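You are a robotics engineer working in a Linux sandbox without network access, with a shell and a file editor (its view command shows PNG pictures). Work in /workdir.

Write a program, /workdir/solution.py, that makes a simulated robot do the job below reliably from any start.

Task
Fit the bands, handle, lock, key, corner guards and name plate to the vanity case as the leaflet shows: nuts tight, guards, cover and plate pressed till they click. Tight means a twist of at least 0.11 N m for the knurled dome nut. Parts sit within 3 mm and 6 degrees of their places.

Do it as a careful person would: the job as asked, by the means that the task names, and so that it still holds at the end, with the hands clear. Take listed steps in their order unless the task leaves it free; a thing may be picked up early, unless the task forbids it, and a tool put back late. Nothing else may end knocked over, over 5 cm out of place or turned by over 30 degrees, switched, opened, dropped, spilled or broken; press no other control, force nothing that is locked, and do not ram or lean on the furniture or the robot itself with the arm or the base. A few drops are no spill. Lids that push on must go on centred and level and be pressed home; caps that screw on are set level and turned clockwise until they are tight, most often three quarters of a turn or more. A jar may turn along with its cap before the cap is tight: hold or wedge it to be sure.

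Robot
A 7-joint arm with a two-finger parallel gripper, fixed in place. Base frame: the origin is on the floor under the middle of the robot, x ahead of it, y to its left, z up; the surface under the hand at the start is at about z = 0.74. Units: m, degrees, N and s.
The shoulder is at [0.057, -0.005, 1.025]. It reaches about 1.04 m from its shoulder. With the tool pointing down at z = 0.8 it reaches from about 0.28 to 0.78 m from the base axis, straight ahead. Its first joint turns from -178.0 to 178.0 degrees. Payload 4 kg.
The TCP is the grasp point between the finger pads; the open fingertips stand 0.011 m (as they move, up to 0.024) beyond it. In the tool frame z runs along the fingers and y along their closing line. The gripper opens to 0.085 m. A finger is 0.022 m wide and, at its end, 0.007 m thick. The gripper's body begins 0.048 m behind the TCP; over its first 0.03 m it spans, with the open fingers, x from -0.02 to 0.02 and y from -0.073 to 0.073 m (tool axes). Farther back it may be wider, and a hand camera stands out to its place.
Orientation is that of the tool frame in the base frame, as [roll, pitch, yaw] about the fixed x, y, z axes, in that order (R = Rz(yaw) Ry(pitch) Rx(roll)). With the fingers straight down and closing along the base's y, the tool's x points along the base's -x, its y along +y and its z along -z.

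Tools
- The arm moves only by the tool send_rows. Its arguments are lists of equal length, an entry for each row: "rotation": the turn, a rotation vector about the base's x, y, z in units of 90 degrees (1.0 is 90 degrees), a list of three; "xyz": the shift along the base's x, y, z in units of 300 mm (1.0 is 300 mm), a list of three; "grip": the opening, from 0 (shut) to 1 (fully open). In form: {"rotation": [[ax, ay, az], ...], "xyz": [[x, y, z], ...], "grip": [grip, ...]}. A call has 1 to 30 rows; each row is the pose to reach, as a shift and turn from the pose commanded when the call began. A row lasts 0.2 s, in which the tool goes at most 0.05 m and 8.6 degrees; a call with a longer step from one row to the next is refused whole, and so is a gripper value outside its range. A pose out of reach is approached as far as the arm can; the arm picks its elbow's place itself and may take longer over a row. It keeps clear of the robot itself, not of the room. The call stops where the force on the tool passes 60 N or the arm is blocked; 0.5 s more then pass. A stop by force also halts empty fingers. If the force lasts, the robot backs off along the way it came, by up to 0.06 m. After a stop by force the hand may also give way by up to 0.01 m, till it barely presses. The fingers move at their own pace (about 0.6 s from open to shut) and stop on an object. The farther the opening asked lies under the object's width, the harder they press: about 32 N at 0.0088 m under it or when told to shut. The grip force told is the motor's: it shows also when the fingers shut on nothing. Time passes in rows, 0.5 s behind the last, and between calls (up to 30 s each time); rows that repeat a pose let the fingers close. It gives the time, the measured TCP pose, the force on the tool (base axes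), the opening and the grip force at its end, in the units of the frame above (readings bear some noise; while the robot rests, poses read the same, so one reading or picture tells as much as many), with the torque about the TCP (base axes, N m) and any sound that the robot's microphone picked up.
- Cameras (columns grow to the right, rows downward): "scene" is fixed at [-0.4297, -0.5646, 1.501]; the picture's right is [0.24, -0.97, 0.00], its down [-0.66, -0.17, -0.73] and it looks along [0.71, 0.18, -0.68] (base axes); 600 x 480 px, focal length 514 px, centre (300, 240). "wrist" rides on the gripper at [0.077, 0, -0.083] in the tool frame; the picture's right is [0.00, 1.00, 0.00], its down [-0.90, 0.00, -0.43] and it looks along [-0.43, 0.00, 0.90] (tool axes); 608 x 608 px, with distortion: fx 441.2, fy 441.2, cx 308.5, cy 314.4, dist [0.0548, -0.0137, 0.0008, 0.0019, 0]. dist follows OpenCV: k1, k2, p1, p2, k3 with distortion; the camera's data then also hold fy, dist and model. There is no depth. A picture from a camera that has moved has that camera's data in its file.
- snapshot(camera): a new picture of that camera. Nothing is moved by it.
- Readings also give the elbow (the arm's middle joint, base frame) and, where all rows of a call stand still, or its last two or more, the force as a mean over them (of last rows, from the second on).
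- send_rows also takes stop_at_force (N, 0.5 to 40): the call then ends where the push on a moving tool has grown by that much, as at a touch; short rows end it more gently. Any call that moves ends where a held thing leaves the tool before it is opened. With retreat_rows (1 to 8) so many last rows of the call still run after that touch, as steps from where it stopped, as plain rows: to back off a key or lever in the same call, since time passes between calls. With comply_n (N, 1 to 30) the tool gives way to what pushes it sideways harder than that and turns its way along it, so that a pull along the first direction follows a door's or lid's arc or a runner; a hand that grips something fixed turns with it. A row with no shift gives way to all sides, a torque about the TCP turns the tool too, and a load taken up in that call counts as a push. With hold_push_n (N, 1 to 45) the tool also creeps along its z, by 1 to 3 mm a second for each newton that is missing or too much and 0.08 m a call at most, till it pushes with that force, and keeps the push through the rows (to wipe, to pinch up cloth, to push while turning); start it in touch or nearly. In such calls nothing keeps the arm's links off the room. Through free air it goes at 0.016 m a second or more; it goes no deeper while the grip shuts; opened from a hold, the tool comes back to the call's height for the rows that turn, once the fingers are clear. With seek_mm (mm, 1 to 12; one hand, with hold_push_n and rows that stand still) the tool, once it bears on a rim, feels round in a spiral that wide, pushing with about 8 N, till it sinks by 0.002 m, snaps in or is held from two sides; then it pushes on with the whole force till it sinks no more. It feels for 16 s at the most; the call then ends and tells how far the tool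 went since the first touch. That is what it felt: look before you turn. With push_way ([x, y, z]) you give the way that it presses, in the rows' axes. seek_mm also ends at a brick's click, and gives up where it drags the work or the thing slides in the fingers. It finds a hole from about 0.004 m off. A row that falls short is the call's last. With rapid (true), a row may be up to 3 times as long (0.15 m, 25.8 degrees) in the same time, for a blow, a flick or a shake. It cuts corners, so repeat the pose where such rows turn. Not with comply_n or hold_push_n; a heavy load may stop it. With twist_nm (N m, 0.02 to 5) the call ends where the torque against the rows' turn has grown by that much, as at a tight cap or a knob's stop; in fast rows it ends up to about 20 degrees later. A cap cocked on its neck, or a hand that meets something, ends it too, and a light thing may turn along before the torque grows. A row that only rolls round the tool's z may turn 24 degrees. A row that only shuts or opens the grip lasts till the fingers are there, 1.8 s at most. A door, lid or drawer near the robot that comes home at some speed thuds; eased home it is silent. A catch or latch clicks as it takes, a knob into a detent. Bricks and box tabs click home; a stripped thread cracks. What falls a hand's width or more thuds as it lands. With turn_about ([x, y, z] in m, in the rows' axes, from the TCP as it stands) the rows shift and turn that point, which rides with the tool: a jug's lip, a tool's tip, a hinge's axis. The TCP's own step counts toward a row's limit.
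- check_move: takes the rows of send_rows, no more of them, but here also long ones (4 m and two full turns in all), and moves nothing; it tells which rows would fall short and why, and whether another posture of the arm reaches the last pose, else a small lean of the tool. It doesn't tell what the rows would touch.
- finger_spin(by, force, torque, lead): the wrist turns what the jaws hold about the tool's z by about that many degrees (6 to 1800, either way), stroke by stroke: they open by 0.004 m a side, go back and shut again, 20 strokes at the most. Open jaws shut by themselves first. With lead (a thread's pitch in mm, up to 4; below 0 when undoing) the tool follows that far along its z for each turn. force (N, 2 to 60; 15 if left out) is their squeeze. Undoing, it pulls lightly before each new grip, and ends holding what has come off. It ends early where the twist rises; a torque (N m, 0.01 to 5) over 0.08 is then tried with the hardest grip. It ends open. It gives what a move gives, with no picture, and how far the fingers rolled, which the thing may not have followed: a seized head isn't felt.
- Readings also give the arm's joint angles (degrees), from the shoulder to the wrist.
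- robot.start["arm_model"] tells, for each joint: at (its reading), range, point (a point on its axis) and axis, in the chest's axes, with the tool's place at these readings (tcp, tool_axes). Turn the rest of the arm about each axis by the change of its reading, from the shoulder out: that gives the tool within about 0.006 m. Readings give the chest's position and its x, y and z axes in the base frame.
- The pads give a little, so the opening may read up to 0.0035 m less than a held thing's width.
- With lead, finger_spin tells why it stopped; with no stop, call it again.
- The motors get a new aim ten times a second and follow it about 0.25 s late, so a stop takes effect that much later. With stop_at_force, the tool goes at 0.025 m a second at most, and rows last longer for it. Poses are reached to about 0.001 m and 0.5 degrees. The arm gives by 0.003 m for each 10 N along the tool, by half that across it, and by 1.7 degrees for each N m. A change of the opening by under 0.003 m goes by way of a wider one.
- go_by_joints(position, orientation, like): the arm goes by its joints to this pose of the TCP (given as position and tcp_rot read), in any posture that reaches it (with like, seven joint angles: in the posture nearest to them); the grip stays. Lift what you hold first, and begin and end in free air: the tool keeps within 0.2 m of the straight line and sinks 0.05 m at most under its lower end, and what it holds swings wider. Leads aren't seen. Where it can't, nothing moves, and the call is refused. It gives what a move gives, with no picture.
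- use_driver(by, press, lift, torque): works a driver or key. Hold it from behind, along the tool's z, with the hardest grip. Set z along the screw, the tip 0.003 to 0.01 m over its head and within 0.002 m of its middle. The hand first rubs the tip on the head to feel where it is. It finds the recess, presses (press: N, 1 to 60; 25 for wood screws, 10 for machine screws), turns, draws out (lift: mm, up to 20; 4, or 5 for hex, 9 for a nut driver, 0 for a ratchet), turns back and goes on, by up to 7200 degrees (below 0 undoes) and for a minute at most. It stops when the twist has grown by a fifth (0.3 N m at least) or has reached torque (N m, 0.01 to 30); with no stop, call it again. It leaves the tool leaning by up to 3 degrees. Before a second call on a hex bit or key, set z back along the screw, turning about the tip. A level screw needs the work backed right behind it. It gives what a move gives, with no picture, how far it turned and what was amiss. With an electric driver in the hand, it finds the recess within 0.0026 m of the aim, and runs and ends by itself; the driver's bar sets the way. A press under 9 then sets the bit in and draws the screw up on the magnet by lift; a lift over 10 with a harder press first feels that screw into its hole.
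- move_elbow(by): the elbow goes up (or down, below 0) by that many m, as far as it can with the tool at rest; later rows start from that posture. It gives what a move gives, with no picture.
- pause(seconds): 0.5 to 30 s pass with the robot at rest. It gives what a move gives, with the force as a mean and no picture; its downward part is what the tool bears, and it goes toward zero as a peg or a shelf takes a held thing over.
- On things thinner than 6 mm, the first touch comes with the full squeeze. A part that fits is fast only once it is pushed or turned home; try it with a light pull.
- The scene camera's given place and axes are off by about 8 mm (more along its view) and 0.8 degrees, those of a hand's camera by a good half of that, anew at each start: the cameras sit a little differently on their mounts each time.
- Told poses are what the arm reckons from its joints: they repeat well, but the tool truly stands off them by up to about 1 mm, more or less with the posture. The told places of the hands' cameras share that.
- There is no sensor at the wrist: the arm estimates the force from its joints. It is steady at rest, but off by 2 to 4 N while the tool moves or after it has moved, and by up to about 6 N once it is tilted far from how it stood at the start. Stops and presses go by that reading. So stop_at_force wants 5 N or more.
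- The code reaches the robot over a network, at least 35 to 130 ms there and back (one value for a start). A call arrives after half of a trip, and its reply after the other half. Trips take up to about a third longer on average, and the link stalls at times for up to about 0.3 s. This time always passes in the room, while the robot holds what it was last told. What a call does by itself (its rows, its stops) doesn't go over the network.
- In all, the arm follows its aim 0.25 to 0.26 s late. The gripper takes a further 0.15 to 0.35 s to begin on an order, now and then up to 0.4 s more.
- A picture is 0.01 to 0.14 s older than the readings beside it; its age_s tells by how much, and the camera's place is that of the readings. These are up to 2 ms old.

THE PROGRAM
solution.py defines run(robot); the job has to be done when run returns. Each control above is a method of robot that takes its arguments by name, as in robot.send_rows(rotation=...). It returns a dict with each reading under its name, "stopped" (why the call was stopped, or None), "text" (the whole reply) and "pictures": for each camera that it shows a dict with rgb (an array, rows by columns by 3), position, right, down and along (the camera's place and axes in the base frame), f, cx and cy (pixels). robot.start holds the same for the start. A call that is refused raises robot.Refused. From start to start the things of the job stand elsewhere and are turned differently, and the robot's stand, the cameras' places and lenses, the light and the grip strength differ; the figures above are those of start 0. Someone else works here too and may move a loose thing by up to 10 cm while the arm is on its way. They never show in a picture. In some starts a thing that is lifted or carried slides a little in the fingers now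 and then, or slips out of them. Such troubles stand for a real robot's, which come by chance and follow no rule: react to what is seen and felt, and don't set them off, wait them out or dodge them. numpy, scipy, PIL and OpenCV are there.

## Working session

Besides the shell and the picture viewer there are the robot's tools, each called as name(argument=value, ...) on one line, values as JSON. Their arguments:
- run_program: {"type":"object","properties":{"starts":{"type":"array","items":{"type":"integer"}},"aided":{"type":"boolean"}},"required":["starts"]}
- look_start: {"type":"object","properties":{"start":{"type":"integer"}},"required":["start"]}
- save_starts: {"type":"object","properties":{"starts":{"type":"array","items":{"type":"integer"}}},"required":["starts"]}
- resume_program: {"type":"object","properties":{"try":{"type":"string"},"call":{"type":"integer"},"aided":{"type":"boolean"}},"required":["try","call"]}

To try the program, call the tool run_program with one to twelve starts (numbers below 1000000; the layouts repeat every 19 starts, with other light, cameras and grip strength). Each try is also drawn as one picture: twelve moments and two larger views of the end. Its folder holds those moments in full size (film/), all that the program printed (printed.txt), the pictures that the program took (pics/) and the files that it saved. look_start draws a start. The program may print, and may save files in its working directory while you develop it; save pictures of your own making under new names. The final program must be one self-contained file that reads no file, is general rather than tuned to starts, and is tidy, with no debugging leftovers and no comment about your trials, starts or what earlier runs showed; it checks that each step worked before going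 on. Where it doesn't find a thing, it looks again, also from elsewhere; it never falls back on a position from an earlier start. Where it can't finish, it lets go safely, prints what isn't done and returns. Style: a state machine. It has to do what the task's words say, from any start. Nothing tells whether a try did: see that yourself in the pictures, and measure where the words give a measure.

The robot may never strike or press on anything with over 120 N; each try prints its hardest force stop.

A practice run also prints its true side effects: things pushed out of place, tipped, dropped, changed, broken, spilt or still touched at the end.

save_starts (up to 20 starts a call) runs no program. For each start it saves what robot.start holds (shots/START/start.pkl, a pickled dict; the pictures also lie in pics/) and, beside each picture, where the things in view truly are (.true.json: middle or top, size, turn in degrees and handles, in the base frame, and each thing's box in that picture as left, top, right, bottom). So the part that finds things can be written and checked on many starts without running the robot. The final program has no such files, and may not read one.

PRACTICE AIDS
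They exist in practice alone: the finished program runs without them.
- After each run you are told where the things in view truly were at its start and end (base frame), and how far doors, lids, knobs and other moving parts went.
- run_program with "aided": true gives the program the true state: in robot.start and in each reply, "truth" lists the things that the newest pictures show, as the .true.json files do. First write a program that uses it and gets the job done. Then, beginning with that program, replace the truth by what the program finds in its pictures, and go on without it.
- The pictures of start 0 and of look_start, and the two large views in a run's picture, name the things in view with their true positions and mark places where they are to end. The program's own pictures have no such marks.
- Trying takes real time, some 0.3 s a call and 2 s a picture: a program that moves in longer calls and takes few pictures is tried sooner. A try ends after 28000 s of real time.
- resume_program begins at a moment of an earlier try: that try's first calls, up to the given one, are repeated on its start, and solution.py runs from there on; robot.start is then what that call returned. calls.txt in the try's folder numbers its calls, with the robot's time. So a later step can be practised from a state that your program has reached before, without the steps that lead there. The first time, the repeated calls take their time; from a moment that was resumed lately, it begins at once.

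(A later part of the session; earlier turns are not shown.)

```bash
cd /workdir && wc -l src/*.py && cat src/a_geom.py src/b_shape.py src/c_parts.py
```

```text
    98 src/a_geom.py
   117 src/b_shape.py
   179 src/c_parts.py
   364 src/d_view.py
   356 src/e_arm.py
   250 src/f_plan.py
   412 src/g_find.py
   615 src/h_job.py
  2391 total
import contextlib
import copy
import itertools
from dataclasses import dataclass, field
from enum import Enum, auto
from operator import itemgetter

import cv2
import numpy as np
from scipy.optimize import least_squares
from scipy.spatial import ConvexHull, cKDTree
from scipy.spatial.transform import Rotation

MM = 1e-3
UP = np.array([0.0, 0.0, 1.0])
cost_of = itemgetter(0)


# ---------------------------------------------------------------- poses (4 x 4 matrices)

def unit(v):
    v = np.asarray(v, float)
    return v / np.maximum(np.linalg.norm(v, axis=-1, keepdims=True), 1e-12)


def pose(rotation=None, position=(0, 0, 0)):
    T = np.eye(4)
    if rotation is not None:
        T[:3, :3] = rotation
    T[:3, 3] = position
    return T


def shift(x=0.0, y=0.0, z=0.0):
    return pose(None, (x, y, z))


def turn(axis, degrees):
    i, j = {"x": (1, 2), "y": (2, 0), "z": (0, 1)}[axis]
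    c, s = np.cos(np.radians(degrees)), np.sin(np.radians(degrees))
    T = np.eye(4)
    T[i, i], T[i, j], T[j, i], T[j, j] = c, -s, s, c
    return T


def inv(T):
    return pose(T[:3, :3].T, -T[:3, :3].T @ T[:3, 3])


def apply(T, points):
    return np.asarray(points, float) @ T[:3, :3].T + T[:3, 3]


def moved(T, by):
    return pose(T[:3, :3], T[:3, 3] + by)


def nudge(step):
    """The pose of a small step: three shifts (m) and a rotation vector (rad)."""
    return pose(Rotation.from_rotvec(step[3:]).as_matrix(), step[:3])


def rotvec(T):
    return Rotation.from_matrix(T[:3, :3]).as_rotvec()


def angle_of(cosine):
    return np.degrees(np.arccos(np.clip(cosine, -1, 1)))


def gap(A, B):
    """Distance (m) and angle (degrees) between two poses."""
    return np.linalg.norm(A[:3, 3] - B[:3, 3]), angle_of((np.sum(A[:3, :3] * B[:3, :3]) - 1) / 2)


def between(A, B, share):
    partial = Rotation.from_rotvec(share * rotvec(B @ inv(A))).as_matrix()
    return pose(partial @ A[:3, :3], A[:3, 3] + share * (B[:3, 3] - A[:3, 3]))


def heading(v):
    return np.degrees(np.arctan2(v[1], v[0]))


def lean(v):
    """Angle of a unit vector from the vertical."""
    return angle_of(v[2])


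def righting(v):
    """The least turn that makes a unit vector point up."""
    return turn("z", heading(v)) @ turn("y", -lean(v)) @ turn("z", -heading(v))


def wrap(degrees, period=360.0):
    return (degrees + period / 2) % period - period / 2


# ---------------------------------------------------------------- shapes (given in mm)

def box(x0, x1, y0, y1, z0, z1):
    return np.array(list(itertools.product((x0, x1), (y0, y1), (z0, z1))), float)


def slab(length, width, z0, z1, x=0.0, y=0.0):
    return box(x - length / 2, x + length / 2, y - width / 2, y + width / 2, z0, z1)


def walls(length, width, inner_length, inner_width, z0, z1):
    """Four boxes round an oblong opening."""
    x, y, inner_x, inner_y = np.array([length, width, inner_length, inner_width]) / 2
    return [solid for s in (1, -1) for solid in (box(-x, x, s * inner_y, s * y, z0, z1),
                                                 box(s * inner_x, s * x, -inner_y, inner_y, z0, z1))]


def ring(radius, z, x=0.0, y=0.0, sides=24):
    a = np.arange(sides) * 2 * np.pi / sides
    return np.c_[x + radius * np.cos(a), y + radius * np.sin(a), np.full(sides, z)]


def frame(length, width, z, x=0.0, y=0.0):
    return np.array([[x + a * length / 2, y + b * width / 2, z]
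                     for a, b in ((1, 1), (-1, 1), (-1, -1), (1, -1))])


def lathe(profile, x=0.0, y=0.0, sides=24):
    return np.vstack([ring(radius, z, x, y, sides) for radius, z in profile])


def planes_of(corners):
    """The faces of a convex solid as rows (normal, offset); inside is below zero."""
    planes = ConvexHull(corners).equations
    return planes[np.unique(planes.round(6) + 0.0, axis=0, return_index=True)[1]]


def depth_outside(planes, points):
    return (points @ planes[:, :3].T + planes[:, 3]).max(axis=-1)


def shadowed(planes, points, eye, slack=0.15 * MM):
    """Which of the points a convex solid hides from the eye."""
    start = planes[:, :3] @ points.T + planes[:, 3:] + slack
    rate = planes[:, :3] @ (eye - points).T + 1e-15
    cross = -start / rate
    enter = np.where(rate < 0, cross, 0).max(axis=0)
    leave = np.where(rate > 0, cross, 1).min(axis=0)
    return np.maximum(enter, 0) < np.minimum(leave, 1)


class Shape:
    """A thing as convex solids, with outlines drawn on its upward faces, sampled along its edges.

    marks are outlines at which the colour changes, seams are bright lines; both are closed loops.
    The marks in under are on its downward faces.
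    Solids in mute hide what is behind them but show no edges of their own.
    """

    def __init__(self, solids, marks=(), seams=(), mute=(), under=(), spacing=1.5, creases=0.5):
        self.solids = [np.asarray(s, float) * MM for s in (*solids, *mute)]
        self.planes = [planes_of(s) for s in self.solids]
        self.corners = np.vstack(self.solids)
        self.middle = (self.corners.min(axis=0) + self.corners.max(axis=0)) / 2
        self.radius = np.linalg.norm(self.corners - self.middle, axis=1).max()
        self.cores = np.array([(solid.min(axis=0) + solid.max(axis=0)) / 2 for solid in self.solids])
        self.volumes = np.array([ConvexHull(solid).volume for solid in self.solids])
        self.spacing = spacing * MM
        rows = [self._solid_edges(i, creases) for i in range(len(solids))]
        for loops, face, bright in ((marks, UP, 0), (seams, UP, 1), (under, -UP, 0)):
            for loop in loops:
                for a, b in zip(loop * MM, np.roll(loop, -1, axis=0) * MM):
                    rows.append(self._sample(a, b, face, face, 1.0, bright))
        table = np.vstack(rows)
        self.point, self.along, self.left, self.right = (table[:, i:i + 3] for i in (0, 3, 6, 9))
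        self.crease, self.bright = table[:, 12], table[:, 13] > 0

    def _sample(self, a, b, left, right, crease, bright):
        n = max(1, round(np.linalg.norm(b - a) / self.spacing))
        points = a + np.outer((np.arange(n) + 0.5) / n, b - a)
        return np.c_[points, np.tile([*(b - a) / n, *left, *right, crease, bright], (n, 1))]

    def _solid_edges(self, index, creases):
        corners = self.solids[index]
        hull = ConvexHull(corners)
        rows = []
        for face, neighbours in enumerate(hull.neighbors):
            for k, other in enumerate(neighbours):
                left, right = hull.equations[face, :3], hull.equations[other, :3]
                if other > face and left @ right < 0.9999:
                    a, b = corners[np.delete(hull.simplices[face], k)]
                    rows.append(self._sample(a, b, left, right, creases * (left @ right < 0.5), 0))
        table = np.vstack(rows)
        free = np.ones(len(table), bool)
        points, left, right = table[:, :3], table[:, 6:9], table[:, 9:12]
        for planes in self.planes[:index] + self.planes[index + 1:]:
            for way in (left, right):
                free &= depth_outside(planes, points + 0.1 * MM * way) > 0.06 * MM
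        return table[free]

    def inner_points(self, count):
        chance = np.random.default_rng(0)
        picks = chance.choice(len(self.solids), count, p=self.volumes / self.volumes.sum())
        return np.array([0.2 * self.cores[k] + 0.8 * chance.choice(self.solids[k], 2).mean(axis=0) for k in picks])

    def edges_from(self, eye):
        """The samples seen from the eye (in the shape's frame), and how sharp each should be."""
        sight = eye - self.point
        a = np.einsum("ij,ij->i", sight, self.left) > 0
        b = np.einsum("ij,ij->i", sight, self.right) > 0
        weight = np.where(a != b, 1.0, (a & b) * self.crease)
        seen = np.flatnonzero(weight)
        for planes in self.planes:
            seen = seen[~shadowed(planes, self.point[seen], eye)]
        return seen, weight[seen]


# ---------------------------------------------------------------- the kit (sizes in mm)

@dataclass
class Pinch:
    """A way to have a part between the pads."""
    centre: tuple           # the point midway between the pads
    spin: float             # the closing line, as a turn of the part's y about its z
    width: float
    depth: float            # how far past the centre the fingertips should reach
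    floor: float = None     # a level of the part that the fingertips have to stay above
    cost: float = 0.0
    under: float = 0.0      # how far the fingertips may reach below the part's foot
    flat: bool = True       # whether the pads lie on flat faces, which square the part up
    roll: float = 0.0       # how far the closing line rises out of the part's level
    bite: float = 0.2       # how far inside the pads' rim the centre has to be

    @property
    def axes(self):
        return shift(*np.multiply(self.centre, MM)) @ turn("z", self.spin) @ turn("x", 180 + self.roll)


@dataclass(eq=False)
class Kind:
    name: str
    shape: Shape
    material: str
    symmetry: float         # the turn about z after which the part is the same; 0 if it is round
    pinches: list
    rests: list             # how it can lie: the lean of its z, and the heading in it of the side that is up
    entry: float            # how far over its seat it first meets the case
    fastening: str = None
    faintness: float = 0.0  # by how much its outline shows worse than that of other parts

    def lying(self, tilt, side):
        """The pose in which it leans so, with its middle over the origin and its foot at z = 0."""
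        T = turn("y", -tilt) @ turn("z", -side) @ shift(*-self.shape.middle)
        return moved(T, -UP * apply(T, self.shape.corners)[:, 2].min())

    def twins(self, T):
        """All poses in which the part stands as it does at T."""
        return [T @ turn("z", a) for a in np.arange(0, 360, self.symmetry or 15)]

    def attitudes(self):
        """Poses with the part's middle at the origin, in which it is turned every way that can be told apart."""
        lengthwise = turn("z", 90 * np.ptp(self.shape.corners, axis=0)[:2].argmax()) @ shift(*-self.shape.middle)
        step, steepest = min(20, 0.42 / self.shape.radius), 50 if self.shape.radius > 0.035 else 80
        for pitch in range(-75 * (self.symmetry == 360), steepest if self.symmetry else 1, 15):
            spins = np.arange(0, 360 if pitch or self.symmetry == 360 else 180, step / np.cos(np.radians(pitch)))
            for spin, roll in itertools.product(spins, np.arange(0, 360, 22.5)):
                yield turn("z", spin) @ turn("y", pitch) @ turn("x", roll) @ lengthwise

    @property
    def resting_ups(self):
        """The directions in the part that are up as it lies in its various ways, the usual one first."""
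        return np.array([twin[2, :3] for rest in self.rests for twin in self.twins(self.lying(*rest))])

    def toppled(self, ups):
        """The directions in the part that end up on top if it is let go with these on top, and how far it falls."""
        centre = np.average(self.shape.cores, axis=0, weights=self.shape.volumes)
        arms = self.shape.corners[ConvexHull(self.shape.corners).vertices] - centre
        ends = ups
        for _ in range(400):
            foot = arms[(ends @ arms.T).argmin(axis=1)]
            ends = unit(ends + 0.02 * unit(foot - ends * np.sum(foot * ends, axis=1, keepdims=True)))
        return ends, (ends @ arms.T).min(axis=1) - (ups @ arms.T).min(axis=1)

    def misfit(self, A, B):
        """Distance and angle between two poses of the part, its symmetry allowed for."""
        distance = np.linalg.norm(apply(A, self.shape.middle) - apply(B, self.shape.middle))
        if not self.symmetry:
            return distance, lean(A[:3, :3].T @ B[:3, 2])
        return distance, min(gap(A, twin)[1] for twin in self.twins(B))


def guard_shape():
    wall = np.array([[x, y, z] for x in (0, 3)
                     for y, z in ((3, 0), (-27.5, 0), (-27.5, -10), (-17.8, -17.8), (3, -17.8))])
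    top = np.array([[x, y, z] for z in (0, 3)
                    for x, y in ((3, 3), (-27.5, 3), (-27.5, -18.5), (-18.5, -27.5), (3, -27.5))])
    knob = lathe([(9.47, 3), (9.47, 11.25), (6.5, 14.7), (3.9, 15.5), (0.5, 16)], -13.75, -13.75)
    return Shape([top, wall, wall[:, [1, 0, 2]], knob], spacing=1)


def handle_shape():
    angle = np.radians([4, 17, 31, 45, 60, 75, 90, 105, 120, 135, 149, 163, 176])
    radius = np.array([50.35, 49.8, 48.8, 47.4, 44.65, 41.65, 40.25])
    path = np.r_[radius, radius[-2::-1]][:, None] * np.c_[np.cos(angle), np.sin(angle)] + (0, 0.3)
    section = ring(6.9, 0, sides=16)
    hoops = [np.c_[x + section[:, 0] * dz, section[:, 1], z - section[:, 0] * dx]
             for (x, z), (dx, dz) in zip(path, unit(np.gradient(path, axis=0)))]
    tabs = [box(s * 44.1, s * 89.6, -8.9, 8.9, 0, 3.4) for s in (1, -1)]
    lips = [box(s * 84.3, s * 89.6, -8.9, 8.9, 3.4, 7.2) for s in (1, -1)]
    return Shape(tabs + lips + [np.vstack(pair) for pair in zip(hoops, hoops[1:])], creases=0.3)


def key_shape():
    head = np.array([[s * x, y, z] for s in (1, -1) for y in (-1.1, 1.1)
                     for x, z in ((4.1, 15.7), (10.7, 23.3), (10.7, 32.4), (7.1, 36))])
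    return Shape([head, slab(8.2, 2.2, 0, 15.7)], spacing=1, creases=1)


def stud_holes(z):
    return [ring(3.27, z, 0, y) for y in (-28, 28)]


GUARD = Kind("corner guard", guard_shape(), "brass", 360,
             [Pinch((-13.75, -13.75, 8), a, 19, 4, 3, flat=False) for a in range(0, 180, 15)]
             + [Pinch((-12.25, -12.25, -3), 45, 43.5, 8, cost=2, flat=False)]
             + [Pinch((-12.25, -4, -1), 90, 31, 8, cost=2), Pinch((-4, -12.25, -1), 0, 31, 8, cost=2)],
             [(42.2, 45), (131, 180), (131, 270), (116, 45), (146, 225), (90, 0), (90, 90), (90, 180), (90, 270)], 18, "press")
BAND = Kind("band", Shape([slab(27.5, 169.3, 0, 4)], stud_holes(4),
                          [np.array([[x, -80, 4], [x, 80, 4]]) for x in (-11.25, 11.25)], under=stud_holes(0)), "leather", 180,
            [Pinch((0, y, 2), 90, 28, 4, cost=abs(y) / 15, under=3) for y in (0, -15, 15, -45, 45, -72, 72)], [(0, 0), (180, 0)], 23)
SADDLE = Kind("saddle", Shape([box(-10.85, 10.85, s * 9.85, s * 38.75, 0, 7.75) for s in (1, -1)]
                              + [slab(21.7, 19.7, 0, 3.3)], stud_holes(7.75), under=stud_holes(0), spacing=1), "steel", 180,
              [Pinch((0, 0, 2), 90, 22, 4, under=3), Pinch((0, 0, 4), 0, 78, 4, cost=3)], [(0, 0), (180, 0), (90, 0)], 19)
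HANDLE = Kind("handle", handle_shape(), "leather", 180,
              [Pinch((0, 0, 40.5), 0, 14, 9, cost=abs(roll) / 30, flat=False, roll=roll, bite=2) for roll in range(-75, 91, 15)]
              + [Pinch((s * x, 0, z), -90 * s, width, 6, cost=4, flat=False, roll=roll, bite=2)
                 for s in (1, -1) for x, z, width, roll in ((66, 4, 47.5, 0), (46.2, 14.4, 17, 21), (40.6, 24.5, 17, 37))],
              [(0, 0), (93, 90)], 5)
BRIDGE = Kind("bridge", Shape([slab(19.8, 77.6, 0, 3.5), np.vstack([slab(14, 19.4, 3.5, 10.5), slab(11, 16.4, 3.5, 12)])],
                              stud_holes(3.5), under=stud_holes(0), spacing=1), "brass", 180,
              [Pinch((0, 0, 8.5), 0, 19.5, 3.5, 4), Pinch((0, 0, 8.5), 90, 14, 3.5, 4),
               Pinch((0, 0, 2), 90, 20, 2, cost=1), Pinch((0, 0, 2), 0, 78, 4, cost=4)], [(0, 0), (180, 0), (113, 0)], 11)
NUT_WIDTH, NUT_HEIGHT, NUT_TRAVEL, THREAD_PITCH = 18.0, 15.6, 4.7, 0.8
NUT = Kind("nut", Shape([lathe([(8.93, 0), (8.93, 9), (6.6, 12.65), (3.8, 14.7), (2, 15.6)])], under=[ring(2.6, 0)], spacing=1), "brass", 0,
           [Pinch((0, 0, 5.5), a, NUT_WIDTH, 3.5) for a in range(0, 180, 15)], [(0, 0), (90, 0), (180, 0)], 8, "screw")
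BARREL = Kind("lock barrel", Shape([slab(29.2, 17.2, 0, 9.1), slab(18.3, 12.3, 9.1, 20.7)], [frame(9.5, 3.6, 20.7)],
                                   spacing=1, creases=1), "dark", 180,
              [Pinch((0, 0, 16), 0, 12.5, 5, 9.5), Pinch((0, 0, 16), 90, 18.5, 5, 9.5, cost=0.3),
               Pinch((0, 0, 5), 90, 30, 5, cost=2), Pinch((0, 0, 5), 0, 18, 5, cost=2)], [(0, 0), (96, 90), (115, 0), (180, 0)], 10)
PLATE = Kind("name plate", Shape([slab(49.4, 23.2, 0, 6.45)], [frame(42.2, 16.3, 7.2)], under=[frame(45, 19, 0)], spacing=1), "label", 180,
             [Pinch((0, 0, 4), 0, 24, 3), Pinch((0, 0, 4), 90, 50, 3, cost=0.5)], [(0, 0), (180, 90), (90, 90)], 3, "press")
COVER = Kind("lock cover", Shape(walls(42.3, 30.4, 37, 25, 0, 10.4) + walls(42.3, 30.4, 20.7, 14.85, 10.4, 13.4), spacing=1), "brass", 180,
             [Pinch((0, 0, 8), 0, 31, 5), Pinch((0, 0, 8), 90, 43, 5, cost=0.3)], [(0, 0), (180, 90), (90, 90), (90, 0)], 21, "press")
KEY = Kind("key", key_shape(), "steel", 180,
           [Pinch((0, 0, 29), 0, 2.2, 7), Pinch((0, 0, 28), 90, 21.5, 5, cost=2, under=3)], [(0, 0), (90, 90)], 12, faintness=0.2)

CASE_SIZE = np.array([300, 170, 85])
STUDS = [(x, y) for x in (-70, 70) for y in (-28, 28)]
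LOCK_Y, PLATE_Y = -56, 54
CASE = Shape([lathe([(2.5, 0), (2.5, 19.8), (1.7, 22.5)], x, y, 12) for x, y in STUDS],
             [ring(4, 0.2, x, y) for x in (-135.9, 135.9) for y in (-70.95, 70.95)]
             + [frame(44.4, 18.4, 2.8, 0, PLATE_Y), frame(36.3, 24.3, 9.45, 0, LOCK_Y), frame(30.9, 18.9, 9.45, 0, LOCK_Y)],
             [frame(286, 156, 0)], [slab(36.3, 24.3, 0, 9.45, 0, LOCK_Y)], spacing=2)
CASE_BODY = Shape([slab(*CASE_SIZE[:2], -CASE_SIZE[2], 0), *(solid / MM for solid in CASE.solids)], spacing=3)
CASE_TRIM = CASE.solids + [MM * solid for solid in (
    slab(45, 19, 0, 3, 0, PLATE_Y), *(slab(30, 6, -85, 0, x, y) for x in (-70, 70) for y in (-86, 86)))]

BOARD = slab(248.3, 308.4, 0, 9)
RAIL_TRAY = Shape([BOARD] + [slab(229, width, 9, 18, 0, y) for y, width in ((-104.8, 7.7), (-20, 7.7), (57.9, 5.8), (93.8, 5.8))],
                  spacing=3)
KEY_STAND = (74.65, -9.8)
BLOCK_TRAY = Shape([BOARD, slab(139, 13.6, 9, 18, -40, 57.1)]
                   + [slab(25.6, 25.6, 9, 31, x, -111.6) for x in (-88, -30, 28, 86)]
                   + [slab(29.5, 6.15, 9, 21, KEY_STAND[0], KEY_STAND[1] + y) for y in (-4.8, 4.8)], spacing=3)
LEAFLET_LEAN = shift(z=6) @ turn("y", 30)
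LEAFLET = Shape([apply(LEAFLET_LEAN, box(0, 3, -211, 211, 0, 298))], spacing=4)
LEAFLET_STAND = Shape([np.vstack([box(-4, 152, -211, 211, 0, 0), box(145, 152, -211, 211, 265, 265)])], spacing=5)
KEY_LEANINGS = [shift(z=5 * MM) @ turn("x", a) @ shift(z=-5 * MM) for a in (0, -3.5, 3.5)]     # in its slot
HOLDERS = {HANDLE: SADDLE, KEY: BARREL}     # parts that go into other parts, which have some play


def seat(x, y, z, spin=0):
    return shift(x * MM, y * MM, z * MM) @ turn("z", spin)


TRAY_SEATS = {KEY: seat(*KEY_STAND, 9), PLATE: seat(-40, 57.1, 18)}     # on the tray with the blocks
LEAFLET_STEPS = (
    [(GUARD, seat(x, y, -1, spin)) for x, y, spin in ((150, 85, 0), (-150, 85, 90), (-150, -85, 180), (150, -85, 270))]
    + [(BAND, seat(x, 0, 0)) for x in (-70, 70)]
    + [(SADDLE, seat(x, 0, 4)) for x in (-70, 70)]
    + [(HANDLE, seat(0, 0, 7.4))]
    + [(BRIDGE, seat(x, 0, 12)) for x in (-70, 70)]
    + [(NUT, seat(x, y, 16)) for x, y in STUDS]
    + [(BARREL, seat(0, LOCK_Y, 0)), (PLATE, seat(0, PLATE_Y, 0)), (COVER, seat(0, LOCK_Y, 0)), (KEY, seat(0, LOCK_Y, 9))])
```

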